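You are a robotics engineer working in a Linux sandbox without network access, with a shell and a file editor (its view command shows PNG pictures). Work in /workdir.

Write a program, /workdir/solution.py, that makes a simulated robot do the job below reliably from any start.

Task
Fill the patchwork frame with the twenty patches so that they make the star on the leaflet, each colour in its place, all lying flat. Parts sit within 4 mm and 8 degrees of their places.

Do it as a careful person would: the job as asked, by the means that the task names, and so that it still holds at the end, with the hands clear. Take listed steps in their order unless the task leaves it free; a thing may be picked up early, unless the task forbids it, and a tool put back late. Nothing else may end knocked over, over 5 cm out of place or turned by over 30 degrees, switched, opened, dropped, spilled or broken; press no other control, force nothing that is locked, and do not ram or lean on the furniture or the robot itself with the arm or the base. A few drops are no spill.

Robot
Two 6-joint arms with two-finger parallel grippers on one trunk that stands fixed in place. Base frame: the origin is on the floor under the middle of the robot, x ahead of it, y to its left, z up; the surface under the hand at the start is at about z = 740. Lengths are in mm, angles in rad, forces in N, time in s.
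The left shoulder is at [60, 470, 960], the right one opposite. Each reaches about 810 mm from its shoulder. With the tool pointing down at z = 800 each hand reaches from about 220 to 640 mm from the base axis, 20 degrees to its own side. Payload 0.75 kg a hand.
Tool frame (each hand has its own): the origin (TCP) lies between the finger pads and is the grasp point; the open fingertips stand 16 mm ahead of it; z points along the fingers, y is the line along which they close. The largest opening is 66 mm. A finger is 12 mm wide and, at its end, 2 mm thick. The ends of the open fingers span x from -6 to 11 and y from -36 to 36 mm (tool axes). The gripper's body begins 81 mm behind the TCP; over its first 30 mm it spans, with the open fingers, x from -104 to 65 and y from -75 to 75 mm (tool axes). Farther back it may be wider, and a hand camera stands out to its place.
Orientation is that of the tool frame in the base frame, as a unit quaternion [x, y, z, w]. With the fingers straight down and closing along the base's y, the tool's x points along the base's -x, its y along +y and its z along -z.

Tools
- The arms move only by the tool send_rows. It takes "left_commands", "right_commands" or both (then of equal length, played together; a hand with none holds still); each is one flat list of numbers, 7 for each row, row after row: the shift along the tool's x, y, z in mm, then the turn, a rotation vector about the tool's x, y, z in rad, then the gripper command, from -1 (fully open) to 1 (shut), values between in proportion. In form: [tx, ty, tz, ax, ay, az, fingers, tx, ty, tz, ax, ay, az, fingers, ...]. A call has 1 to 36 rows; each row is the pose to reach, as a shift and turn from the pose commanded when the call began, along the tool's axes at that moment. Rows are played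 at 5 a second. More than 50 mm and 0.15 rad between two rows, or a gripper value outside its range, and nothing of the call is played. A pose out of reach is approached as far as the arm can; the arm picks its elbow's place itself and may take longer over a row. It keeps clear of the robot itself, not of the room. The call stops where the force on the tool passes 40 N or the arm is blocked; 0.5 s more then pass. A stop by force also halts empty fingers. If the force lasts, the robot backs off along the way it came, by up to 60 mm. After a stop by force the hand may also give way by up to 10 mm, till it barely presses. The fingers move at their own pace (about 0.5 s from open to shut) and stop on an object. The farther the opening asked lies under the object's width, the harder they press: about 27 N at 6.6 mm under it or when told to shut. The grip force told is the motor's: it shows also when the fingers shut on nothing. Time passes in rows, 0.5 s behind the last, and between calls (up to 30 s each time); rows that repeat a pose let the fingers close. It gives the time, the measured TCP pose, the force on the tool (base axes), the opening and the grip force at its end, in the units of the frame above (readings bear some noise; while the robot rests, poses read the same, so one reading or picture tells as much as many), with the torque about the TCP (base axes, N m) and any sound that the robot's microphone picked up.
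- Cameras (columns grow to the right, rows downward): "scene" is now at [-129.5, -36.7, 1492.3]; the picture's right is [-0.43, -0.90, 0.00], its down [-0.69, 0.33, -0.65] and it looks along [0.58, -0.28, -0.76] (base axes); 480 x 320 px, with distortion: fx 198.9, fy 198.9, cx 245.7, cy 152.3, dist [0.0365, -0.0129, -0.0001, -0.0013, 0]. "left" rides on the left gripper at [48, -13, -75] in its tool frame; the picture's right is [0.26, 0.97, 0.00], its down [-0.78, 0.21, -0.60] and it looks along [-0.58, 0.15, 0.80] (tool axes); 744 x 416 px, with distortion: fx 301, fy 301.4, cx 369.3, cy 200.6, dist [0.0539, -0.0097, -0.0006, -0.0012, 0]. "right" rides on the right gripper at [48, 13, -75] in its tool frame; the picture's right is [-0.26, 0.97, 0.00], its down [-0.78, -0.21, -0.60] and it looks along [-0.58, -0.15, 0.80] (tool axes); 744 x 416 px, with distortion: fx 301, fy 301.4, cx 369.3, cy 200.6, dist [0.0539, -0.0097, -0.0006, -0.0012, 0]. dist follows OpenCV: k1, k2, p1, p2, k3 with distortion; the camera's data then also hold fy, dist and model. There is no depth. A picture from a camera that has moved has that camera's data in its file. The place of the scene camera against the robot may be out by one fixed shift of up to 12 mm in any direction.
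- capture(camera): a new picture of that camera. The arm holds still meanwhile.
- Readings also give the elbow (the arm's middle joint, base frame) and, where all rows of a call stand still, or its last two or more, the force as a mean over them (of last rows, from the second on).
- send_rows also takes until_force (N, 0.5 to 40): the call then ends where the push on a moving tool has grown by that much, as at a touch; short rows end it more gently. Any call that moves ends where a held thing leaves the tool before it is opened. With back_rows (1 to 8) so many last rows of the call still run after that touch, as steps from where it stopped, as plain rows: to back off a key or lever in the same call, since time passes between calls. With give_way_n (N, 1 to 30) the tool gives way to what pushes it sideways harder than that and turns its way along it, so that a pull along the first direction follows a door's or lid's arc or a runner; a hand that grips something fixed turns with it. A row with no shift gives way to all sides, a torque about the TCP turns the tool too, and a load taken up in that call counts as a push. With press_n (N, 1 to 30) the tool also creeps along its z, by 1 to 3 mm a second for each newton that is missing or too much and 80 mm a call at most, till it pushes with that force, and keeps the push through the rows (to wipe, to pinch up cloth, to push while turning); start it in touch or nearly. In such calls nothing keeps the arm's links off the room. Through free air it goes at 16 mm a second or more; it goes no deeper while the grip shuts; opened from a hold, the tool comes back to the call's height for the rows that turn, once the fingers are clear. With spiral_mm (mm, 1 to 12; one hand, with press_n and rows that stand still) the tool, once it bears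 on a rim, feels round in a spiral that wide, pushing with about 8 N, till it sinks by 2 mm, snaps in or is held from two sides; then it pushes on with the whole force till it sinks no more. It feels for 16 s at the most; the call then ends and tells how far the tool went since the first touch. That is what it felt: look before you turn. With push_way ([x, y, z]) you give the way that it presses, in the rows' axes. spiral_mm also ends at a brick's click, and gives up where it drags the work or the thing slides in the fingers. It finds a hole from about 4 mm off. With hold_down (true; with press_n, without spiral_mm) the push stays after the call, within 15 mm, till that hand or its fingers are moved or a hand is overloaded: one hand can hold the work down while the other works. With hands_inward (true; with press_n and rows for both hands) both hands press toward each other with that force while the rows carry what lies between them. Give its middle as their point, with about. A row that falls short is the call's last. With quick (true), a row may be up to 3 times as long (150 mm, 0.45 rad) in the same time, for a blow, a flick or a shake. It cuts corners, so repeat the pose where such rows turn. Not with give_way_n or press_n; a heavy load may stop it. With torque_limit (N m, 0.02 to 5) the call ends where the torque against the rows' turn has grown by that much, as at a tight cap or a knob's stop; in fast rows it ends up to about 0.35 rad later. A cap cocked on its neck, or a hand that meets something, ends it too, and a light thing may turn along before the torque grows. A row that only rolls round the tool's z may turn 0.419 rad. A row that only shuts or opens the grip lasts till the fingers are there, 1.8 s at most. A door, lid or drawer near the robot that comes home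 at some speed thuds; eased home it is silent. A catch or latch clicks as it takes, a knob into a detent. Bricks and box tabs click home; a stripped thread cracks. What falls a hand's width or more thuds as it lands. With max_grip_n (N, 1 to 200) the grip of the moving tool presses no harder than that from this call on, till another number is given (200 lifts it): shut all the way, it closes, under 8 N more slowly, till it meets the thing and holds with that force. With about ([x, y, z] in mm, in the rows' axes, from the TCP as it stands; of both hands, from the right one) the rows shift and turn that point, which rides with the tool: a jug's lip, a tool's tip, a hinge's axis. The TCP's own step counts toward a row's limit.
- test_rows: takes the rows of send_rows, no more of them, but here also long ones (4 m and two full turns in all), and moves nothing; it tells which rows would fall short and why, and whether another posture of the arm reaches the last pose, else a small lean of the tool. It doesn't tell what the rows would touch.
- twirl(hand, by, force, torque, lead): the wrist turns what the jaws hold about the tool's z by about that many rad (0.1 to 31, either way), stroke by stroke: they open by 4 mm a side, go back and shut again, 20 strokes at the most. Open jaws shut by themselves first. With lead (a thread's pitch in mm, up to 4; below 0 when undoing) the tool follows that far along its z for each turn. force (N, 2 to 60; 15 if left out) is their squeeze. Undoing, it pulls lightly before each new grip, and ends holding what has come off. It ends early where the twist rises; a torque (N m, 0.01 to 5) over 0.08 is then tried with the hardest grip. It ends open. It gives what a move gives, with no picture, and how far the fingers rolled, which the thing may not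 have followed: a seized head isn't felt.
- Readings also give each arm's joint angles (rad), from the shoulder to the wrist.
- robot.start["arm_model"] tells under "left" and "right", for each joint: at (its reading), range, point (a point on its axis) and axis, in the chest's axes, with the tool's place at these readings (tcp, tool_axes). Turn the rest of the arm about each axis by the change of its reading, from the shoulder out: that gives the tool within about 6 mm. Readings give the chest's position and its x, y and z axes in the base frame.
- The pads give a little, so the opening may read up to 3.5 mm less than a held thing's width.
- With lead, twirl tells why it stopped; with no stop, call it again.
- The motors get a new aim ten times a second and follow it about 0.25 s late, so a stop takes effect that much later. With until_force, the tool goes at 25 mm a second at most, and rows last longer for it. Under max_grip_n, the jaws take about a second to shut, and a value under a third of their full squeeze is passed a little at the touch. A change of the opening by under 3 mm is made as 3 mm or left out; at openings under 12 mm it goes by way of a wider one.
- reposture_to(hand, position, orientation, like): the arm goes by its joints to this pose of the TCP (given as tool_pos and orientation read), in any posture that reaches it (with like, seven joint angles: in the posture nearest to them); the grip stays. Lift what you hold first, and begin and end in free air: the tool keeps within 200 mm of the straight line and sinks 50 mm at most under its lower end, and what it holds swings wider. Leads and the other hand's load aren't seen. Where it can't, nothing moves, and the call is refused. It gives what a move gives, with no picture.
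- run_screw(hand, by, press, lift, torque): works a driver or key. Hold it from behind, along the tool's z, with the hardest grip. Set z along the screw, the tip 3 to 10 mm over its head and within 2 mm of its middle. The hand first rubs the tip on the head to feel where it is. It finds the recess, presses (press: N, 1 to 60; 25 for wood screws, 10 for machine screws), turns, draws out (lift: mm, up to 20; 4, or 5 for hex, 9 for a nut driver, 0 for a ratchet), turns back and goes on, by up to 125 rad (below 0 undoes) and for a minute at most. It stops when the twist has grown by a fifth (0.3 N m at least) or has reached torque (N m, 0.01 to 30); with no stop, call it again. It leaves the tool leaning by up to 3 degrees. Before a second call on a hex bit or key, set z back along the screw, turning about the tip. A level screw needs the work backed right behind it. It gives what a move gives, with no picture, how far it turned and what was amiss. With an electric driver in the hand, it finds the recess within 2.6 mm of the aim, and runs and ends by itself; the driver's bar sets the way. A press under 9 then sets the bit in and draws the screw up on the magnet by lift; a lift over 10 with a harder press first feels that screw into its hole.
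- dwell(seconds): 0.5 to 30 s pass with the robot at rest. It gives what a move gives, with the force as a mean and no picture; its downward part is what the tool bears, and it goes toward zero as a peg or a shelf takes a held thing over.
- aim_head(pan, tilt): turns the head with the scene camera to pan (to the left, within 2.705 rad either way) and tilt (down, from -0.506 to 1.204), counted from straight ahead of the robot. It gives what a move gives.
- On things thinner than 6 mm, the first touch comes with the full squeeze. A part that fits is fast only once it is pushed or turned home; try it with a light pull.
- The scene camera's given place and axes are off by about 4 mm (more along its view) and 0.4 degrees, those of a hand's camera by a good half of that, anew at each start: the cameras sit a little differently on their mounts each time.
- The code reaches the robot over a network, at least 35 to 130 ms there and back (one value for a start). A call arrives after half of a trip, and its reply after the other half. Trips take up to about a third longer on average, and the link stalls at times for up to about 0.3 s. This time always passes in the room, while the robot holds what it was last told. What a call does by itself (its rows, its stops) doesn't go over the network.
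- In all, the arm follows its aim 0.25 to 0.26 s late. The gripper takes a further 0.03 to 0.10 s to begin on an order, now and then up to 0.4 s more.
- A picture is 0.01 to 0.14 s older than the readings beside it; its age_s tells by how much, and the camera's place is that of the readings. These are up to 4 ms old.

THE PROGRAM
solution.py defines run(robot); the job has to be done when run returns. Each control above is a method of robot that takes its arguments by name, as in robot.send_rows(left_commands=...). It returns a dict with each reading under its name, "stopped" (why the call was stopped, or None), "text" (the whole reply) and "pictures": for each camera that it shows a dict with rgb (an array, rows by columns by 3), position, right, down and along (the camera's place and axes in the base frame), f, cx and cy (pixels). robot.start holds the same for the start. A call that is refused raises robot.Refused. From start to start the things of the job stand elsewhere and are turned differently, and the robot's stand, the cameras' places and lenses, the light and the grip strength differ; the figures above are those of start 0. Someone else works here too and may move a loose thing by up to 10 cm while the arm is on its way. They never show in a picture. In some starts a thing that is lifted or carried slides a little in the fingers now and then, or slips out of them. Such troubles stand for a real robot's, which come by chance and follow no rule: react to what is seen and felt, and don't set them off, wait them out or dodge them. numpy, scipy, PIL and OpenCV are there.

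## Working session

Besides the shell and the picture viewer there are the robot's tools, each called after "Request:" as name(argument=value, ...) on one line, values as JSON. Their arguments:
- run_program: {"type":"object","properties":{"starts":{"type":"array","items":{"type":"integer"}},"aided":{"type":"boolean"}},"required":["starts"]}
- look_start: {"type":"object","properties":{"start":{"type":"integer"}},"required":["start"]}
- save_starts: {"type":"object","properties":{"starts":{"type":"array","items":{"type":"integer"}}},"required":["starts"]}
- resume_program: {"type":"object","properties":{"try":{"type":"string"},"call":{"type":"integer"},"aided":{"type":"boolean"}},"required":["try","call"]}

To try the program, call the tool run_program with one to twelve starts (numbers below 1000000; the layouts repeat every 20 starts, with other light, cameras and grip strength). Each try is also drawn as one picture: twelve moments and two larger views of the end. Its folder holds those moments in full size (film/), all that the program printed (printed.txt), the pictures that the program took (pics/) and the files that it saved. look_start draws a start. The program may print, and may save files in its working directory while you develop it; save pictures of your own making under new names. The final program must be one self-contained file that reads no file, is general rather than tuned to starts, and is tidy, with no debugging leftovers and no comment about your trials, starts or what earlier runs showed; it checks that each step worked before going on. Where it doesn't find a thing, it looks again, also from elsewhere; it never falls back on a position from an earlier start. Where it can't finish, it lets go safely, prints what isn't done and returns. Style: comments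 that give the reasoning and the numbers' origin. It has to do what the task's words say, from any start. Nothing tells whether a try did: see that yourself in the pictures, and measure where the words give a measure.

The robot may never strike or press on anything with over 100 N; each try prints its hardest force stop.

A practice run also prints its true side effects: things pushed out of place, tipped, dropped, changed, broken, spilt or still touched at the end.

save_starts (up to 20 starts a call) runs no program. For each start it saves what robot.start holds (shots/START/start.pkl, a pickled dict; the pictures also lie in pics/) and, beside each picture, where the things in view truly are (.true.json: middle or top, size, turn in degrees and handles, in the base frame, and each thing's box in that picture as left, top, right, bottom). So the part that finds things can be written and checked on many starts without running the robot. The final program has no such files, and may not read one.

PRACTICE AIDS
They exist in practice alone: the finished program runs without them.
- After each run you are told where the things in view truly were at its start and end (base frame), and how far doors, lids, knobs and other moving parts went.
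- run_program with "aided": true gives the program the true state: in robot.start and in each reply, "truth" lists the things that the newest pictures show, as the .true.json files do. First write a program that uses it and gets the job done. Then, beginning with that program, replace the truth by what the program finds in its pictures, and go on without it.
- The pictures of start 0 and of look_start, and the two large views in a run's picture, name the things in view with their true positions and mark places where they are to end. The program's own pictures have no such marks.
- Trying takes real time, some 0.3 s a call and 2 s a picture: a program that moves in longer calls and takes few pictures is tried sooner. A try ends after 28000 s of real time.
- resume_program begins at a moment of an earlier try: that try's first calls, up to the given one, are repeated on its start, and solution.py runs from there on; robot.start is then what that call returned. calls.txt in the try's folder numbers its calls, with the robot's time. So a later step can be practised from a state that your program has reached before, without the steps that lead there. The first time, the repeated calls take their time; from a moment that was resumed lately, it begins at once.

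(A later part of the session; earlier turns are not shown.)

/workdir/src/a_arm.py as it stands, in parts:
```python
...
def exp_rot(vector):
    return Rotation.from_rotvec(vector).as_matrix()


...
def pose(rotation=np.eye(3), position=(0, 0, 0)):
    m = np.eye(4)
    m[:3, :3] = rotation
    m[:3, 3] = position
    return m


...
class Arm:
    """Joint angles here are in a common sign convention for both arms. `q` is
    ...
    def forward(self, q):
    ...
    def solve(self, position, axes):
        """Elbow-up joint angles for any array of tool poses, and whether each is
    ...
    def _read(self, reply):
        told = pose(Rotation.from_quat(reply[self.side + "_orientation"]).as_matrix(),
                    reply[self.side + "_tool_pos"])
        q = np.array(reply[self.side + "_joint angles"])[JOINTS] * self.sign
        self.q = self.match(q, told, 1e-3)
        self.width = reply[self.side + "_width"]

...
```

```bash
cd /workdir && ls && cat src/a_arm.py && cat src/dev.py && cat e5.py
```

```text
an1.py
an2.py
an3.py
an4.py
ba1.py
base.py
e1.py
e2.py
e3.py
e4.py
e5.py
fit0.py
fr1.py
kin.py
pics
runs
sheet.py
shots
solution.py
src
start0
tile.py
v
vis.py
import itertools

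import cv2
import numpy as np
from scipy.ndimage import gaussian_filter1d
from scipy.optimize import least_squares
from scipy.spatial.transform import Rotation


# ----------------------------------------------------------------------------
# Geometry
# ----------------------------------------------------------------------------

def turn_about(axis, angle):
    """Rotation matrices about x, y or z (axis 0, 1, 2) for any array of angles."""
    angle = np.asarray(angle, float)
    i, j = (axis + 1) % 3, (axis + 2) % 3
    m = np.zeros(angle.shape + (3, 3))
    m[..., axis, axis] = 1
    m[..., i, i] = m[..., j, j] = np.cos(angle)
    m[..., j, i] = np.sin(angle)
    m[..., i, j] = -np.sin(angle)
    return m


def rz(angle):
    return turn_about(2, angle)


def ry(angle):
    return turn_about(1, angle)


def exp_rot(vector):
    return Rotation.from_rotvec(vector).as_matrix()


def log_rot(matrix):
    return Rotation.from_matrix(matrix).as_rotvec()


def apply(matrix, vector):
    return np.einsum("...ij,...j->...i", matrix, np.asarray(vector, float))


def wrap(angle, period=2 * np.pi):
    return (angle + period / 2) % period - period / 2


def pose(rotation=np.eye(3), position=(0, 0, 0)):
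    m = np.eye(4)
    m[:3, :3] = rotation
    m[:3, 3] = position
    return m


def inverse(m):
    return pose(m[:3, :3].T, -m[:3, :3].T @ m[:3, 3])


def carry(m, points):
    return np.asarray(points, float) @ m[:3, :3].T + m[:3, 3]


def flat_pose(x, y, z, yaw):
    return pose(rz(yaw), (x, y, z))


def yaw_of(m):
    return np.arctan2(m[1, 0] - m[0, 1], m[0, 0] + m[1, 1])


def tool_axes(yaw, lean):
    """Tool pointing down, closing line level. The camera looks towards `yaw`;
    a positive lean swings the fingers towards the camera's side, which puts the
    camera on top."""
    return rz(yaw) @ ry(np.pi + np.asarray(lean, float))


def yaw_and_lean(axes):
    yaw = np.arctan2(-axes[0, 1], axes[1, 1])
    along = rz(-yaw) @ axes[:, 2]
    return yaw, np.arctan2(-along[0], -along[2])


# ----------------------------------------------------------------------------
# One arm: kinematics and motion
# ----------------------------------------------------------------------------

JOINTS = [0, 1, 3, 4, 5, 6]      # the third of the seven listed joints is fixed
FULL_OPENING = 66.0
# Half width of each joint's friction band (rad), from slow steps to and fro.
FRICTION = np.array([4.5, 11.5, 8.0, 3.0, 4.0, 6.0]) * 1e-3
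# Hand cameras in the tool frame, as the robot reports them (position, rotation vector).
MOUNT = {"right": ([47.6, 12.7, -74.8], [-0.447, -0.583, 1.760]),
         "left": ([47.7, -12.4, -74.6], [-0.5445, -0.419, 1.265])}


class Stopped(Exception):
    """A move ended early, on a force or an obstacle."""


class Arm:
    """Joint angles here are in a common sign convention for both arms. `q` is
    what the motors read; the links truly stand at q + offset."""

    def __init__(self, robot, side):
        self.robot, self.side = robot, side
        self._take_model(robot.start)
        self.given_mount = pose(exp_rot(MOUNT[side][1]), MOUNT[side][0])
        self.offset = np.zeros(6)
        self.mount = self.given_mount.copy()
        self._read(robot.start)
        self.opening = FULL_OPENING
        self.band = np.stack([np.zeros(6), FRICTION], axis=1)
        self._resync()

    def _take_model(self, start):
        """Unwind the given model to its zero pose, where the arm stands straight
        up with axes z, y, y, z, y, z, and read the link lengths off it."""
        model = start["arm_model"][self.side]
        points, axes = np.array(model["point"])[JOINTS], np.array(model["axis"])[JOINTS]
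        m, straight, self.sign = np.eye(4), [], np.ones(6)
        for i, angle in enumerate(np.array(model["at"])[JOINTS]):
            straight.append(carry(m, points[i]))
            self.sign[i] = np.sign((m[:3, :3] @ axes[i])[[2, 1, 1, 2, 1, 2][i]])
            r = exp_rot(-angle * axes[i] / np.linalg.norm(axes[i]))
            m = m @ pose(r, points[i] - r @ points[i])
        self.shoulder = straight[1] + start["chest position"]
        self.upper = (straight[2] - straight[1]) * [1, 0, 1]
        self.fore = straight[4][2] - straight[2][2]
        self.hand = carry(m, model["tcp"])[2] - straight[4][2]
        self.limits = np.sort(np.array(model["range"])[JOINTS] * self.sign[:, None], axis=1)

    def forward(self, q):
        q = np.asarray(q, float)
        upper = rz(q[..., 0]) @ ry(q[..., 1])
        fore = upper @ ry(q[..., 2])
        axes = fore @ rz(q[..., 3]) @ ry(q[..., 4]) @ rz(q[..., 5])
        m = np.zeros(q.shape[:-1] + (4, 4))
        m[..., :3, :3] = axes
        m[..., :3, 3] = (self.shoulder + upper @ self.upper + fore[..., 2] * self.fore
                         + axes[..., 2] * self.hand)
        m[..., 3, 3] = 1
        return m

    def solve(self, position, axes):
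        """Elbow-up joint angles for any array of tool poses, and whether each is
        usable: 3 to 5 degrees inside the limits, to leave room for friction and
        small corrections, and with the elbow bent by 20 degrees or more."""
        wrist = position - axes[..., 2] * self.hand - self.shoulder
        out, up = np.hypot(wrist[..., 0], wrist[..., 1]), wrist[..., 2]
        a, b, d = np.linalg.norm(self.upper), self.fore, np.hypot(out, up)
        crank = np.arctan2(self.upper[0], self.upper[2])
        bend = np.arccos(np.clip((d * d - a * a - b * b) / (2 * a * b), -1, 1))
        q1 = np.arctan2(wrist[..., 1], wrist[..., 0])
        q2 = np.arctan2(out, up) - np.arctan2(b * np.sin(bend), a + b * np.cos(bend)) - crank
        q3 = bend + crank
        m = np.swapaxes(rz(q1) @ ry(q2 + q3), -1, -2) @ axes
        q = np.stack([q1, q2, q3, np.arctan2(m[..., 1, 2], m[..., 0, 2]),
                      np.arccos(np.clip(m[..., 2, 2], -1, 1)),
                      np.arctan2(m[..., 2, 1], -m[..., 2, 0])], axis=-1) - self.offset
        return q, bend

    def within_reach(self, position, axes, slack=1.0):
        q, bend = self.solve(position, axes)
        margin = slack * np.array([0.05, 0.05, 0.05, 0.05, 0.05, 0.1])
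        inside = (q > self.limits[:, 0] + margin) & (q < self.limits[:, 1] - margin)
        return (inside.all(axis=-1) & (bend > 0.25 + 0.13 * slack)
                & (q[..., 4] > 0.2) & (np.abs(q[..., 3]) < 1.4))

    def jacobian(self, q, point=(0, 0, 0)):
        """Shift of a point of the tool and turn of the tool, per joint."""
        h = 1e-5
        m = self.forward(np.vstack([q, q + h * np.eye(6)]))
        p = m[:, :3, :3] @ np.asarray(point, float) + m[:, :3, 3]
        return np.hstack([p[1:] - p[0], log_rot(m[1:, :3, :3] @ m[0, :3, :3].T)]).T / h

    def match(self, q, tool, turn_sigma):
        """The angles are told to 1 mrad only (0.5 mm at the hand), poses more
        finely: adjust q to a pose that was told."""
        now = self.forward(q)
        weight = 1 / np.array([0.05] * 3 + [turn_sigma] * 3)
        miss = np.r_[tool[:3, 3] - now[:3, 3], log_rot(tool[:3, :3] @ now[:3, :3].T)] * weight
        j = self.jacobian(q) * weight[:, None]
        return q + np.linalg.solve(j.T @ j + np.eye(6) / 2e-3 ** 2, j.T @ miss)

    def _read(self, reply):
        told = pose(Rotation.from_quat(reply[self.side + "_orientation"]).as_matrix(),
                    reply[self.side + "_tool_pos"])
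        q = np.array(reply[self.side + "_joint angles"])[JOINTS] * self.sign
        self.q = self.match(q, told, 1e-3)
        self.width = reply[self.side + "_width"]

    def _resync(self):
        """The robot's commanded pose is not told; after a stop it is about where
        the arm stands."""
        self.commanded = self.q.copy()
        self.band[:, 0] = 0
        self.band_cov = np.array([np.diag([w * w, (0.2 * w) ** 2]) for w in FRICTION])

    @property
    def tool(self):
        return self.forward(self.q + self.offset)

    def _play(self, path, openings=None, **options):
        """Command a list of joint angles, one a row."""
        openings = [self.opening] * len(path) if openings is None else openings
        path, poses = np.array(path), self.forward(path)
        first = 0
        while first < len(path):
            # Rows are relative to the call's start: keep each call under half a turn.
            origin, rows = inverse(self.forward(self.commanded)), []
            for i in range(first, min(first + 36, len(path))):
                step = origin @ poses[i]
                turn = log_rot(step[:3, :3])
                if rows and np.linalg.norm(turn) > 2.8:
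                    break
                rows += [*step[:3, 3], *turn, 1 - 2 * openings[i] / FULL_OPENING]
            first += len(rows) // 7
            reply = self.robot.send_rows(**{self.side + "_commands": [float(v) for v in rows]}, **options)
            self._read(reply)
            self.commanded, self.opening = path[first - 1], openings[first - 1]
            if reply["stopped"] or any("out of reach" in key for key in reply):
                self._resync()
                raise Stopped(reply["stopped"] or "out of reach")

    def _learn_friction(self, before, aim, way):
        """A joint that has moved rests at aim + bias - way * half width. A small
        Kalman filter per joint follows both as the posture changes."""
        moved = self.q - before
        travel = min(np.abs(moved[:3]).sum() + 0.2 * np.abs(moved[3:]).sum(), 0.6)
        for j in range(6):
            cov = self.band_cov[j] + np.diag([(0.3e-3 + 5e-3 * travel) ** 2, (1.5e-3 * travel) ** 2])
            if way[j]:
                h = np.array([1.0, -way[j]])
                miss = self.q[j] - aim[j] - h @ self.band[j]
                # A joint that stayed put only tells that its band is wider than the push.
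                if moved[j] * way[j] > 0.7e-3 or miss * way[j] < 0:
                    gain = cov @ h / (h @ cov @ h + 1.2e-3 ** 2)
                    self.band[j] += gain * np.clip(miss, -0.02, 0.02)
                    cov = cov - np.outer(gain, h @ cov)
            self.band_cov[j] = cov
        self.band[:, 1] = np.clip(self.band[:, 1], 0.4 * FRICTION, 2 * FRICTION)

    def drive(self, path, opening=None, learn=True, press=0.0):
        """Follow motor angles. Each joint is led by its friction; at the end the
        command returns to the middle of the band, so that nothing creeps on."""
        before = self.q.copy()
        path = np.vstack([before, path])
        steps = np.diff(path, axis=0)
        way, aims = np.zeros(6), []
        for target, step in zip(path[1:], steps):
            way = np.where(np.abs(step) > 1e-4, np.sign(step), way)
            aims.append(target - self.band[:, 0] + way * self.band[:, 1])
        rest = path[-1] - self.band[:, 0]
        rows = aims + [aims[-1]] * 2 + [rest]
        self._play(rows, None if opening is None else [opening] * len(rows))
        if learn:
            # Only joints that did not just turn back have surely reached the band's edge.
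            steady = np.abs(path[-1] - path[max(0, len(path) - 5)]) >= 0.8 * np.abs(steps[-4:]).sum(axis=0)
            self._learn_friction(before, aims[-1], way * steady)

    def _cylinder(self, tool):
        """Radius and bearing from the shoulder, height, spin of the hand against
        that bearing, and lean. Paths straight in these never wind the last joint
        past its end."""
        out = tool[:3, 3] - self.shoulder
        bearing = np.arctan2(out[1], out[0])
        yaw, lean = yaw_and_lean(tool[:3, :3])
        roll = self.solve(tool[:3, 3], tool[:3, :3])[0][5] + self.offset[5]
        return np.array([np.hypot(out[0], out[1]), bearing, tool[2, 3],
                         -roll + wrap(yaw - bearing + roll), lean])

    def _from_cylinder(self, c):
        position = np.stack([self.shoulder[0] + c[:, 0] * np.cos(c[:, 1]),
                             self.shoulder[1] + c[:, 0] * np.sin(c[:, 1]), c[:, 2]], axis=1)
        return position, tool_axes(c[:, 1] + c[:, 3], c[:, 4])

    def route(self, stops, start=None, stride=36.0):
        """Motor angles along a path through tool poses, at most `stride` mm and
        0.11 rad a row, slower at the end."""
        start = self.tool if start is None else start
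        path = []
        for a, b in zip([start] + stops[:-1], stops):
            ca, cb = self._cylinder(a), self._cylinder(b)
            c = ca + np.linspace(0, 1, 200)[:, None] * (cb - ca)
            for _ in range(60):
                position, axes = self._from_cylinder(c)
                short = self.solve(position, axes)
                short = (short[1] < 0.27) | (short[0][:, 1] > self.limits[1, 1] - 0.02)
                if not short.any():
                    break
                c[short, 0] -= 3
            # The little that yaw and lean do not describe is blended in along the way.
            rest = [log_rot(m[:3, :3] @ r.T) for m, r in ((a, axes[0]), (b, axes[-1]))]
            axes = exp_rot(rest[0] + np.linspace(0, 1, 200)[:, None] * (rest[1] - rest[0])) @ axes
            turns = np.linalg.norm(log_rot(axes[1:] @ np.swapaxes(axes[:-1], 1, 2)), axis=1)
            length = np.r_[0, np.cumsum(np.maximum(
                np.linalg.norm(np.diff(position, axis=0), axis=1) / stride, turns / 0.11))]
            marks = np.linspace(0, length[-1], int(length[-1]) + 2)[1:]
            if b is stops[-1] and length[-1] > 0.3:
                marks = np.insert(marks, -1, marks[-1] - 0.25 * marks[0])
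            picks = np.minimum(np.searchsorted(length, marks - 1e-9), 199)
            path += list(self.solve(position[picks], axes[picks])[0])
        return np.clip(path, self.limits[:, 0] + 0.025, self.limits[:, 1] - 0.025)

    def travel(self, *stops, opening=None, stride=36.0):
        self.drive(self.route(list(stops), stride=stride), opening)

    def nudge(self, target, point, hold_height=False, stride=4.0, learn=True):
        """Bring a point of the tool to its place at `target` with few joints. The
        shoulder's pitch gives the height and the wrist the rest: the wrist's
        friction band is 1 mm at the fingertips against 3 mm for the big joints,
        and 1 mm sideways costs only a quarter degree of lean."""
        now = self.tool
        miss = np.r_[carry(target, point) - carry(now, point), log_rot(target[:3, :3] @ now[:3, :3].T)]
        j = self.jacobian(self.q + self.offset, point)
        rows, joints = ([0, 1, 5], [3, 4, 5]) if hold_height else ([0, 1, 2, 5], [1, 3, 4, 5])
        step = np.zeros(6)
        step[joints] = np.linalg.solve(j[np.ix_(rows, joints)], miss[rows])
        if np.linalg.norm((miss - j @ step)[3:5]) > 0.017:
            step = np.linalg.solve(j, miss)
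        step[np.abs(step) < [4e-4, 4e-4, 4e-4, 5e-4, 5e-4, 3e-3]] = 0
        count = int(max(np.linalg.norm(miss[:3]) / stride, np.abs(step).max() / 0.06)) + 1
        path = self.q + np.linspace(0, 1, count + 1)[1:, None] * step
        self.drive(np.clip(path, self.limits[:, 0] + 0.015, self.limits[:, 1] - 0.015), learn=learn)

    def settle(self, target, point, across=0.4, height=0.8, tries=5):
        """Nudge until the readings put the point within the tolerances."""
        for _ in range(tries + 1):
            now = self.tool
            miss = carry(target, point) - carry(now, point)
            twist = abs(log_rot(target[:3, :3] @ now[:3, :3].T)[2])
            if np.hypot(*miss[:2]) < across and abs(miss[2]) < height and twist < 0.02 * across:
                return True
            if _ < tries:
                self.nudge(target, point, hold_height=abs(miss[2]) < height)
        return False

    def fingers(self, opening, rows=3, **options):
        self._play([self.commanded] * rows, [opening] * rows, **options)


import pickle, time
class Spy:
    """development only: records every call"""
    def __init__(s,robot): s._r=robot; s.start=robot.start; s.Refused=robot.Refused; s.log=[('start',{},robot.start)]; s.tag=''
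    def __getattr__(s,n):
        f=getattr(s._r,n)
        def g(**kw):
            r=f(**kw); s.log.append((n+':'+s.tag,kw,r)); return r
        return g
    def save(s): pickle.dump(s.log,open('log.pkl','wb'))
def run(robot):
    robot=Spy(robot)
    np.set_printoptions(precision=2,suppress=True,linewidth=200)
    try: go(robot)
    finally: robot.save()
def go(robot):
    L=Arm(robot,'left'); A=Arm(robot,'right'); A.offset=np.array([17,12,-9,-50,29,19])/1e3
    print(L.sign,L.upper,L.fore,L.hand,L.shoulder,A.sign)
    L.travel(pose(tool_axes(0,0),[300,330,950]))
    TIP=np.array([0,0,12.])
    def T(p,yaw,lean): R=tool_axes(yaw,lean); return pose(R,np.array(p,float)-R@TIP)
    def cap(t): robot.tag=t; robot.capture(camera='right'); robot.tag=''
    def exact(t):
        n=len(robot.log); e0=carry(t,TIP)-carry(A.tool,TIP)
        ok=A.settle(t,TIP); print('exact',ok,len(robot.log)-n,e0,carry(t,TIP)-carry(A.tool,TIP),np.degrees(log_rot(t[:3,:3]@A.tool[:3,:3].T)))
    for k,yaw in enumerate((0,1.2,-0.6)):
        A.travel(T([407,-151,820]+rz(yaw)@[-20,0,0],yaw,.3)); cap('frame')
    for name,(x,y) in dict(sq=(442,-319),lg=(508,-337),sm=(366,-321),pk=(370,-469)).items():
        for yaw in (-1.6,-.5,.6,1.7,2.8):
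            for lean in (0,-.3):
                t=T(np.array([x,y,785])+rz(yaw)@[5+lean*60,0,0],yaw,lean)
                if not A.within_reach(t[:3,3],t[:3,:3]): continue
                A.travel(t); print('trav',carry(t,TIP)-carry(A.tool,TIP)); cap(name)
    for name,(x,y),yaw,lean in (('sq',(442,-319),.3,0),('lg',(508,-337),1.,0),('sm',(366,-321),-2.4,.45)):
        A.travel(T([x,y,810],yaw,lean),T([x,y,772],yaw,lean),opening=28)
        exact(T([x,y,772],yaw,lean)); cap('pre'+name)
        exact(T([x,y,759],yaw,lean)); cap('at'+name)
        A.fingers(0); cap('shut'+name); print(A.width)
        A.travel(T([x,y,800],yaw,lean)); cap('up'+name)
        fx,fy={'sq':(367,-191),'lg':(427,-131),'sm':(377,-121)}[name]
        A.travel(T([fx,fy,800],yaw,lean),T([fx,fy,775],yaw,lean))
        exact(T([fx,fy,775],yaw,lean)); cap('over'+name)
        exact(T([fx,fy,764.5],yaw,lean)); cap('down'+name)
        for d in ((1,0),(0,2),(-2,0),(-1,-1)): exact(T([fx+d[0],fy+d[1],764.5],yaw,lean))
        A.nudge(T([fx,fy,760],yaw,lean),TIP,learn=False); print('touch',carry(A.tool,TIP)); cap('touch'+name)
        A.fingers(18); cap('open'+name)
        A.travel(T([fx,fy,810],yaw,lean)); cap('gone'+name)
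    print(A.band*1e3)
```

```bash
cd /workdir && cat vis.py fr1.py an3.py an4.py tile.py
```

```text
import numpy as np, cv2
from scipy.spatial.transform import Rotation as Rot
def rot(v): return cv2.Rodrigues(np.array(v,float))[0]
def Rz(a): return rot([0,0,a])
class Pic:
    def __init__(s,p):
        s.rgb=p['rgb']; s.f=np.array([p['f'],p['fy']]); s.c=np.array([p['cx'],p['cy']]); s.d=np.array(p['dist'],float)
        s.pos=np.array(p['position'],float); s.R=Rot.from_matrix(np.array([p['right'],p['down'],p['along']]).T).as_matrix()
        s.im=s.rgb.astype(np.float32); s.h,s.w=s.im.shape[:2]
    def pix(s,P):
        x=P[...,0]/np.maximum(P[...,2],1); y=P[...,1]/np.maximum(P[...,2],1); r=np.minimum(x*x+y*y,3); k1,k2,p1,p2,_=s.d
        g=1+k1*r+k2*r*r
        return np.stack([x*g+2*p1*x*y+p2*(r+2*x*x),y*g+p1*(r+2*y*y)+2*p2*x*y],-1)*s.f+s.c
    def ray(s,u):
        K=np.array([[s.f[0],0,s.c[0]],[0,s.f[1],s.c[1]],[0,0,1]])
        x=cv2.undistortPoints(np.array(u,float).reshape(-1,1,2),K,s.d)[:,0]
        return np.c_[x,np.ones(len(x))]
def samp(im,u):
    u=u.astype(np.float32); sh=u.shape[:-1]; u=u.reshape(sh[0],-1,2)
    return cv2.remap(im,u[...,0],u[...,1],cv2.INTER_LINEAR,borderMode=cv2.BORDER_REPLICATE).reshape(sh+im.shape[2:])
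def woodmask(im):
    b=cv2.GaussianBlur(im,(0,0),1)+3
    rb=np.log(b[...,0]/b[...,2]); rg=np.log(b[...,0]/b[...,1])
    lum=b.mean(2); w=(lum>np.percentile(lum,60))&(np.abs(rb)<0.45)
    rb-=np.median(rb[w]); rg-=np.median(rg[w])
    return (rb>0.4)&(rb<1.25)&(rg>0.1)&(rg<0.55*rb)&(rg>0.2*rb)&(lum>30),rb
import pickle,sys
from vis import *
from scipy.optimize import least_squares
from scipy.ndimage import gaussian_filter1d as gf
np.set_printoptions(precision=2,suppress=True,linewidth=200)
PITCH=40.;H=7.3
def coarse(p,R,c):
    m,_=woodmask(p.im); m=cv2.morphologyEx(m.astype(np.uint8),cv2.MORPH_OPEN,np.ones((5,5)))
    dt=cv2.distanceTransform(m,cv2.DIST_L2,3); ridge=(dt>=cv2.dilate(dt,np.ones((3,3)))-0.5)&(dt>2)
    u=np.argwhere(ridge)[::3,::-1]; ry=p.ray(u)
    def f(x,ry):
        d=ry@(rot(x[:3])@R).T; o=c+x[3:]; P=o+d*((H-o[2])/np.minimum(d[:,2:],-.05))
        return np.abs(P[:,:2]).max(1)-87
    x=np.zeros(6); ry=ry[np.abs(f(x,ry))<30]
    for s in (10,4,2):
        x=least_squares(lambda x:np.r_[f(x,ry)/s,x[:3]/0.03,x[3:]/8],x,loss='cauchy',x_scale=[.01]*3+[1]*3).x
    return rot(x[:3])@R,c+x[3:]
def segs():
    S=[]
    for k in range(4):
        Q=Rz(k*np.pi/2); t=np.arange(-92,93,3.)
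        S+=[(Q@[95,a,H],Q@[0,1,0],Q@[1,0,0],0) for a in t]
        S+=[(Q@[80.3,a,0],Q@[0,1,0],Q@[-1,0,0],1) for a in t if abs(a)<78]
        if k<2:
            for j in (-1,0,1): S+=[(Q@[j*PITCH,a,0],Q@[0,1,0],Q@[1,0,0],2) for a in t if abs(a)<76 and min(abs(a-i*PITCH) for i in(-1,0,1))>2]
    return [np.array(z) for z in zip(*S)]
P,Tn,Nm,Ty=segs()
def measure(p,R,c,L):
    pr=lambda X:p.pix((X-c)@R)
    u=pr(P); t=pr(P+Tn)-u; t/=np.linalg.norm(t,axis=1)[:,None]; n=np.c_[-t[:,1],t[:,0]]; n*=np.sign(((pr(P+Nm)-u)*n).sum(1))[:,None]
    s=np.arange(-L-5,L+5.1,.5)
    U=u[:,None,None]+s[None,:,None,None]*n[:,None,None]+np.arange(-3,4)[None,None,:,None]*t[:,None,None]
    I=samp(p.im,U).mean(2); lum=I.mean(2)
    ch=I[...,0]-I[...,2]*1.1
    r0=-gf(ch,2,order=1,axis=1)/lum.mean(1)[:,None]*2
    r1=gf(I[...,2],2,order=1,axis=1)/lum.mean(1)[:,None]*2
    r2=gf(np.log(lum+5),2,order=2,axis=1)*4*2
    r=np.where(Ty[:,None]==0,r0,np.where(Ty[:,None]==1,r1,r2))
    k=10+r[:,10:-10].argmax(1); i=np.arange(len(k)); a,b,cc=r[i,k-1],r[i,k],r[i,k+1]
    off=s[k]+.5*.5*(a-cc)/np.minimum(a-2*b+cc,-1e-9)
    ok=(b>0.04)&(b>=a)&(b>=cc)&(u>4).all(1)&(u<[p.w-5,p.h-5]).all(1)&(lum[i,k-8]>0.45*lum[i,k+8].clip(70))&(lum[i,k+8]>50)|((Ty==1)&(b>0.1)&(b>=a)&(b>=cc)&(lum[i,k+8]>60)&(ch[i,k-6]>5)&(u>4).all(1)&(u<[p.w-5,p.h-5]).all(1))
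    return ok,u+off[:,None]*n,n
def fine(p,R,c):
    for L,sc in ((14,3),(7,1.5),(3,.5)):
        ok,m,n=measure(p,R,c,L)
        w=np.where(Ty[ok]==2,1,.5)
        f=lambda x:w*((p.pix((P[ok]-c-x[3:])@(rot(x[:3])@R))-m[ok])*n[ok]).sum(1)
        s=least_squares(f,np.zeros(6),loss='cauchy',f_scale=sc,x_scale=[.01]*3+[1]*3); x=s.x
        R=rot(x[:3])@R;c=c+x[3:]
    return R,c,ok,m,n,s.fun
if __name__=='__main__':
    log=pickle.load(open(sys.argv[1]+'/log.pkl','rb')); out=[]
    for j,(tag,r,cmd) in enumerate(log):
        if 'time' in r: last=r
        if tag=='start' or not r.get('pictures'): continue
        (h,pp),=r['pictures'].items(); p=Pic(pp)
        fr=[t for t in r['truth'] if 'frame' in t['name']]
        if not fr: continue
        fr=fr[0]; F=Rz(np.radians((fr['yaw']+45)%90-45)); o=np.array(fr['centre'])
        R0=F.T@p.R; c0=F.T@(p.pos-o)
        R,c=coarse(p,R0,c0); R,c,ok,m,n,res=fine(p,R,c)
        out.append(dict(j=j,h=h,tag=tag,R=R,c=c,F=F,o=o,ok=ok,m=m,n=n,q=last[h+'_joint angles'],R0=p.R,c0=p.pos,good=(np.abs(res)<.6).sum(),bad=(np.abs(res)>=.6).sum(),pic={k:v for k,v in pp.items()},tool=last[h+'_tool_pos'],qt=last[h+'_orientation']))
        if tag=='view' and len(out)%3==0: print(j,h,(np.abs(res)<.6).sum(),len(res),'dc',F@(c-c0),'dR',np.degrees(Rot.from_matrix(F@R@p.R.T).as_rotvec()))
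    pickle.dump(out,open(sys.argv[1]+'/poses.pkl','wb'))
import pickle,sys
from vis import *
from kin import Kin,IDX
from scipy.optimize import least_squares
np.set_printoptions(precision=2,suppress=True,linewidth=200)
for run in sys.argv[1:]:
  st=pickle.load(open(run+'/log.pkl','rb'))[0][1]
  for h in ('right','left'):
    K=Kin(st,h)
    D=[d for d in pickle.load(open(run+'/poses.pkl','rb')) if d['h']==h and d['bad']<0.1*d['good'] and d['good']>300 and d['tag']=='view']
    D=[d for d in D if np.abs(d['o']-D[-1]['o']).max()<1]
    Rt=[Rot.from_quat(d['qt']).as_matrix() for d in D]
    mp=np.array([R.T@(d['c0']-d['tool']) for R,d in zip(Rt,D)]); mR=Rot.from_matrix([R.T@d['R0'] for R,d in zip(Rt,D)]); MR=mR.mean().as_matrix(); MP=np.median(mp,0)
    for d in D:
        R=d['R0']@MR.T; d['qq']=K.ik(d['c0']-R@MP,R,np.array(d['q'])[IDX])
        p,R,J,ax,pt=K.fk(d['qq'],True)
        # gravity torques (Nm): upper arm, forearm, hand
        ms=[(1,1.0,(pt[1]+pt[2])/2),(2,1.3,(pt[2]+pt[4])/2),(4,0.9,p+R@[0,0,-130])]
        d['tau']=np.array([sum(np.cross(c-pt[i],[0,0,-9.81*m])@ax[i] for j,m,c in ms if j>=i or (i==3 and j==4)) for i in range(6)])/1e3
    for use in (0,1):
      def f(x):
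        r=[]
        for d in D:
            p,R=K.fk(d['qq']+x[:6]/1e3+use*np.r_[0,x[15:19],0]*d['tau']/1e3)
            c=p+R@(MP+x[6:9]); Rc=R@rot(x[9:12]/1e3)@MR
            F=Rz(x[14]/1e3)@d['F']
            Rm=F@d['R']; cm=F@d['c']+d['o']+np.r_[x[12:14],0]
            tip=MR.T@(np.array([0,0,16])-MP)
            r+=[(c+Rc@tip-cm-Rm@tip)/.3,Rot.from_matrix(Rc@Rm.T).as_rotvec()/.002]
        return np.concatenate(r+[x[:6]/50,x[6:9]/3,x[9:12]/5,x[12:14]/.4,x[14:15]/6,x[15:]/30])
      s=least_squares(f,np.zeros(19),loss='soft_l1'); r=s.fun[:6*len(D)].reshape(-1,6)
      print(run,h,len(D),'off',s.x[:6].round(),'mount',s.x[6:9],s.x[9:12],'flex',s.x[15:],'res mm',r[:,:3].std(0)*.3,'mrad',r[:,3:].std(0)*2)
    if run.endswith('5'):
        for d,rr in zip(D,r): print('     ',d['j'],d['good'],d['bad'],d['qq'],rr[:3]*.3,rr[3:]*2)
import pickle,sys,types
exec(open('src/a_arm.py').read())
np.set_printoptions(precision=0,suppress=True,linewidth=200)
log=pickle.load(open(sys.argv[1]+'/log.pkl','rb'))
A=Arm(types.SimpleNamespace(start=log[0][2]),'right')
C=A.forward(A.q); n=0
for tag,kw,r in log[1:]:
    if 'right_commands' not in kw: continue
    rows=np.array(kw['right_commands']).reshape(-1,7)
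    Ms=[C@pose(exp_rot(x[3:6]),x[:3]) for x in rows]; qs=np.array([A.solve(M[:3,3],M[:3,:3])[0] for M in Ms])
    q0=A.q.copy(); c0=A.solve(C[:3,3],C[:3,:3])[0]; C=Ms[-1]; A._read(r)
    if len(rows)<=5 and np.abs(qs[-2]-c0).max()>1e-5:
        n+=1
        if n<=14 or 60<n<75: print('c0-q0',(c0-q0)*1e3,'aim-q0',(qs[-2]-q0)*1e3,'dq',(A.q-q0)*1e3,'rest-q0',(qs[-1]-q0)*1e3)
import sys,cv2,numpy as np
def tile(ims,n):
    h=max(i.shape[0] for i in ims); w=max(i.shape[1] for i in ims)
    ims=[cv2.copyMakeBorder(i,0,h-i.shape[0],0,w-i.shape[1],cv2.BORDER_CONSTANT) for i in ims]
    while len(ims)%n: ims.append(np.zeros_like(ims[0]))
    return np.vstack([np.hstack(ims[i:i+n]) for i in range(0,len(ims),n)])
if __name__=='__main__':
    out,n=sys.argv[1],int(sys.argv[2])
    cv2.imwrite(out,tile([cv2.imread(f) for f in sys.argv[3:]],n))
```

```bash
cd /workdir && python3 an4.py runs/007_start2 && ls runs && ls runs/007_start2 | head && ls runs/007_start2/pics | head -5 && ls runs/007_start2/pics | wc -l
```

```text
c0-q0 [ -3.  -0.  -3. -12.   2.   5.] aim-q0 [-3. 13. -1. -5.  0. -3.] dq [ -0.   8.   0.  12.   1. -15.] rest-q0 [-3.  4. -1. -8.  0. -0.]
c0-q0 [ -3.  -4.  -2. -20.  -1.  15.] aim-q0 [ -3. -13.  -1. -23.  -3.  18.] dq [-0.  1. -1. -1. -4.  2.] rest-q0 [ -3.  -5.  -1. -21.  -1.  16.]
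c0-q0 [ -3.  -5.  -0. -20.   3.  14.] aim-q0 [ -3. -15.  -1. -22.   8.  13.] dq [ 0. -1.  1. -3. -1.  0.] rest-q0 [ -3.  -6.  -1. -20.   6.  13.]
c0-q0 [ -3.  -5.  -2. -17.   7.  12.] aim-q0 [ -3.  -4.  -1. -15.  11.  13.] dq [ 0.  0. -1. -0.  8.  0.] rest-q0 [ -3.  -4.  -1. -16.   7.  13.]
c0-q0 [ -3.  -5.  -1. -16.  -1.  13.] aim-q0 [ -3.  -4.  -1. -14.  -4.  13.] dq [ 0. -0.  0. -0. -1.  0.] rest-q0 [ -3.  -4.  -1. -16.  -2.  13.]
c0-q0 [ -2.  -2.  -0. -19.  -3.  15.] aim-q0 [ -3.   9.  -1. -21.  -7.  13.] dq [ 0.  3.  0. -5. -8.  5.] rest-q0 [ -3.  -1.  -1. -19.  -3.  13.]
c0-q0 [ -3.  -4.  -2. -14.   4.   7.] aim-q0 [ -3.  -4.  -1. -12.   7.   5.] dq [-0.  0. -1.  4.  4. -5.] rest-q0 [ -3.  -4.  -1. -14.   3.   8.]
c0-q0 [-3. -1.  1. -7. -5.  5.] aim-q0 [ -3.  14.   1.   2. -13.  -4.] dq [ -1.   8.   1.   6. -13.  -5.] rest-q0 [ -3.   3.   1.   0. -10.  -2.]
c0-q0 [-2. -5.  1. -6.  3.  3.] aim-q0 [ -3. -17.   1.  -1.   9.  -4.] dq [-1. -3. -0.  4. 11. -3.] rest-q0 [-3. -7.  1. -3.  6. -0.]
c0-q0 [-2. -4.  2. -7. -5.  3.] aim-q0 [-3. -3.  1. -3. -9. -2.] dq [ 0. -0.  0. -0. -4.  0.] rest-q0 [-3. -3.  1. -6. -7.  1.]
c0-q0 [-1. -1.  2. -8. -8.  8.] aim-q0 [ -3.  12.   1.  -1. -11.  -4.] dq [ 0.  3.  0. -0. -7.  0.] rest-q0 [-3.  1.  1. -3. -9.  0.]
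c0-q0 [-3. -2.  1. -3. -1.  0.] aim-q0 [-3. -2.  1. -1.  2.  2.] dq [0. 0. 0. 0. 0. 0.] rest-q0 [-3. -2.  1. -3. -1.  2.]
c0-q0 [-3. -2.  1. -3. -1.  2.] aim-q0 [-3. -2.  1.  0.  3.  2.] dq [-0.  0. -0.  1.  6. -1.] rest-q0 [-3. -2.  1. -2.  0.  2.]
c0-q0 [-3. -3.  2. -3. -6.  3.] aim-q0 [-3. -2.  1. -0. -8.  2.] dq [ 0. -0.  1. -0. -4.  3.] rest-q0 [-3. -2.  1. -2. -6.  2.]
c0-q0 [ -1.   1.   1. -30.  -2.  33.] aim-q0 [ -2.   1.   0. -35.   1.  40.] dq [ -0.  -1.   1. -11.   6.  13.] rest-q0 [ -2.   1.   0. -31.  -1.  34.]
c0-q0 [ -1.   2.  -1. -20.  -8.  21.] aim-q0 [ -2.   1.   0. -25. -12.  28.] dq [  0.   1.  -1. -27.  -9.  33.] rest-q0 [ -2.   1.   0. -20. -10.  21.]
c0-q0 [ -2.   1.   1.   7.  -1. -12.] aim-q0 [ -2.  15.   0.  11.   2. -18.] dq [ -1.   4.   1.  11.   4. -17.] rest-q0 [ -2.   3.   0.   7.   0. -13.]
c0-q0 [-1. -1. -1. -5. -4.  4.] aim-q0 [ -2. -13.   0. -28. -12.  27.] dq [  0.  -1.   0. -28. -15.  25.] rest-q0 [ -2.  -1.   0. -24. -10.  21.]
c0-q0 [-2. -0. -0.  4.  5. -4.] aim-q0 [-2.  0.  0.  5.  6. -6.] dq [ 0. -0. -1.  6.  6. -6.] rest-q0 [-2.  0.  0.  1.  5. -1.]
c0-q0 [-2.  1.  1. -5. -1.  5.] aim-q0 [ -2.   0.   0.  41.  -8. -36.] dq [-0.  0.  0.  9. -4. -0.] rest-q0 [ -2.   0.   0.  37.  -6. -31.]
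c0-q0 [ -1.   0.  -0.  28.  -3. -31.] aim-q0 [ -2.   0.   0.  41.  -6. -46.] dq [  0.  -0.  -0.  40.  -4. -42.] rest-q0 [ -2.   0.   0.  36.  -5. -39.]
c0-q0 [-2.  1.  0. -3. -1.  3.] aim-q0 [ -2.   0.   0.  22.  16. -24.] dq [ -1.  -0.   1.  40.  10. -43.] rest-q0 [ -2.   0.   0.  17.  14. -17.]
c0-q0 [ -1.   1.  -1. -23.   4.  26.] aim-q0 [ -2. -15.   0. -23.   9.  28.] dq [  0.  -2.   1. -21.   6.  26.] rest-q0 [ -2.  -3.   0. -19.   7.  22.]
c0-q0 [-2. -2. -1.  1.  2. -5.] aim-q0 [ -2. -15.   0.   4.   3. -10.] dq [-0. -4. -1. -7.  4.  4.] rest-q0 [-2. -3.  0.  0.  1. -5.]
c0-q0 [-1.  2.  1.  8. -3. -8.] aim-q0 [ -2.  15.   0.  21.  -4. -23.] dq [ -0.   4.  -0.  47.  -2. -50.] rest-q0 [ -2.   3.   0.  17.  -2. -17.]
c0-q0 [ -1.  -1.   0. -31.   0.  33.] aim-q0 [ -2.  -0.   0. -40.  -3.  43.] dq [ -0.  -1.   0. -40.   2.  45.] rest-q0 [ -2.  -0.   0. -36.  -1.  38.]
c0-q0 [-1.  0. -0.  3. -3. -6.] aim-q0 [ -2.  -0.   0. -23.  -5.  17.] dq [ -0.   0.   0. -25.  -4.  19.] rest-q0 [ -2.  -0.   0. -20.  -2.  13.]
c0-q0 [-1. -0. -0.  4.  2. -7.] aim-q0 [ -2.  -0.   0.   8.   3. -12.] dq [ 0.  0. -0.  4.  5. -2.] rest-q0 [-2. -0.  0.  6.  1. -8.]
002_start1
003_start1
004_start2
004_start5
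005_start2
006_start2
007_start2
calls.txt
film
film.png
log.pkl
pics
printed.txt
solution.py
000_left.json
000_left.png
000_right.json
000_right.png
000_scene.json
146
```

View /workdir/start0/pics/000_scene.png

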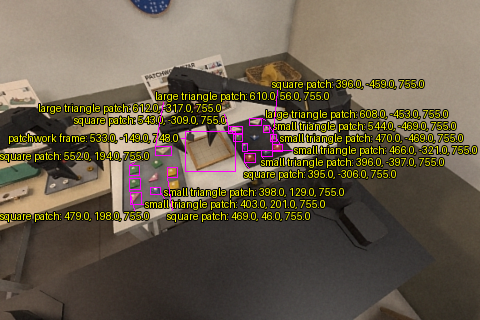

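```bash
cd /workdir && cat > an5.py <<'E'
import pickle,sys,types
exec(open('src/a_arm.py').read())
np.set_printoptions(precision=0,suppress=True,linewidth=200)
log=pickle.load(open(sys.argv[1]+'/log.pkl','rb'))
A=Arm(types.SimpleNamespace(start=log[0][2]),'right')
C=A.forward(A.q); n=0; D=[]
for tag,kw,r in log[1:]:
    if 'right_commands' not in kw: continue
    rows=np.array(kw['right_commands']).reshape(-1,7)
    Ms=[C@pose(exp_rot(x[3:6]),x[:3]) for x in rows]; qs=np.array([A.solve(M[:3,3],M[:3,:3])[0] for M in Ms])
    C=Ms[-1]; q0=A.q.copy(); A._read(r)
    D.append((qs,A.q.copy(),q0))
pickle.dump(D,open('/tmp/D.pkl','wb'))
import matplotlib; matplotlib.use('Agg'); import matplotlib.pyplot as plt
f,ax=plt.subplots(4,1,figsize=(14,10))
e=np.array([(d[0][-1]-d[1])*1e3 for d in D]); q=np.array([d[1] for d in D])
ax[0].plot(e[:,3],'.-',label='J4'); ax[0].plot(e[:,5],'.-',label='J6'); ax[0].legend(); ax[0].grid()
ax[1].plot(e[:,0],'.-',label='J1'); ax[1].plot(e[:,4],'.-',label='J5'); ax[1].legend(); ax[1].grid()
ax[2].plot(e[:,1],'.-',label='J2'); ax[2].plot(e[:,2],'.-',label='J3'); ax[2].legend(); ax[2].grid()
ax[3].plot(q[:,4],'.-',label='q5'); ax[3].plot(q[:,3],'.-',label='q4'); ax[3].plot([len(d[0])/20 for d in D],'k.'); ax[3].legend(); ax[3].grid()
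plt.tight_layout(); plt.savefig('v/an5.png',dpi=80)
E
python3 an5.py runs/007_start2
```

```text
Traceback (most recent call last):
  File "/workdir/an5.py", line 14, in <module>
    import matplotlib; matplotlib.use('Agg'); import matplotlib.pyplot as plt
    ^^^^^^^^^^^^^^^^^
ModuleNotFoundError: No module named 'matplotlib'
```

```bash
cd /workdir && cat > plot.py <<'E'
import cv2,numpy as np
COL=[(200,60,0),(0,0,220),(0,150,0),(160,0,160),(0,140,200),(0,0,0)]
def panel(series,W=1200,H=220,title='',xs=None,line=True,yl=None):
    im=np.full((H,W,3),255,np.uint8)
    series=[np.asarray(s,float) for s in series]
    lo=min(np.nanmin(s) for s in series); hi=max(np.nanmax(s) for s in series)+1e-9
    if yl: lo,hi=yl
    X=[np.arange(len(s)) if xs is None else np.asarray(xs) for s in series]; x0=min(x.min() for x in X); x1=max(x.max() for x in X)+1e-9
    fy=lambda v:int(H-15-(v-lo)/(hi-lo)*(H-30)); fx=lambda v:int(50+(v-x0)/(x1-x0)*(W-60))
    st=10**np.floor(np.log10((hi-lo)/2)); st*=(2 if (hi-lo)/st>8 else 1); st*=(2.5 if (hi-lo)/st>8 else 1)
    for v in np.arange(np.ceil(lo/st)*st,hi,st):
        cv2.line(im,(45,fy(v)),(W,fy(v)),(150,)*3 if abs(v)<1e-9 else (220,)*3); cv2.putText(im,'%g'%round(v,6),(2,fy(v)+4),0,.4,(0,0,0))
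    for v in np.linspace(x0,x1,11): cv2.putText(im,'%.3g'%v,(fx(v)-10,H-2),0,.35,(0,0,0))
    for k,(s,x) in enumerate(zip(series,X)):
        p=[(fx(a),fy(b)) for a,b in zip(x,s) if np.isfinite(b)]
        if line: cv2.polylines(im,[np.array(p)],False,COL[k%6],1,cv2.LINE_AA)
        for a in p: cv2.circle(im,a,2,COL[k%6],-1)
    cv2.putText(im,title,(60,12),0,.45,(0,0,0)); return im
def save(fn,ps): cv2.imwrite(fn,np.vstack(ps))
E
sed -i '/^import matplotlib/,$d' an5.py && cat >> an5.py <<'E'
from plot import *
e=np.array([(d[0][-1]-d[1])*1e3 for d in D]); q=np.array([d[1] for d in D])
save('v/an5.png',[panel([e[:,3],e[:,5]],title='J4 blue J6 red'),panel([e[:,0],e[:,4]],title='J1 J5'),panel([e[:,1],e[:,2]],title='J2 J3'),panel([q[:,4],q[:,3],[len(d[0])/20 for d in D]],title='q5 q4 rows/20')])
E
python3 an5.py runs/007_start2
```

```text
(no output)
```

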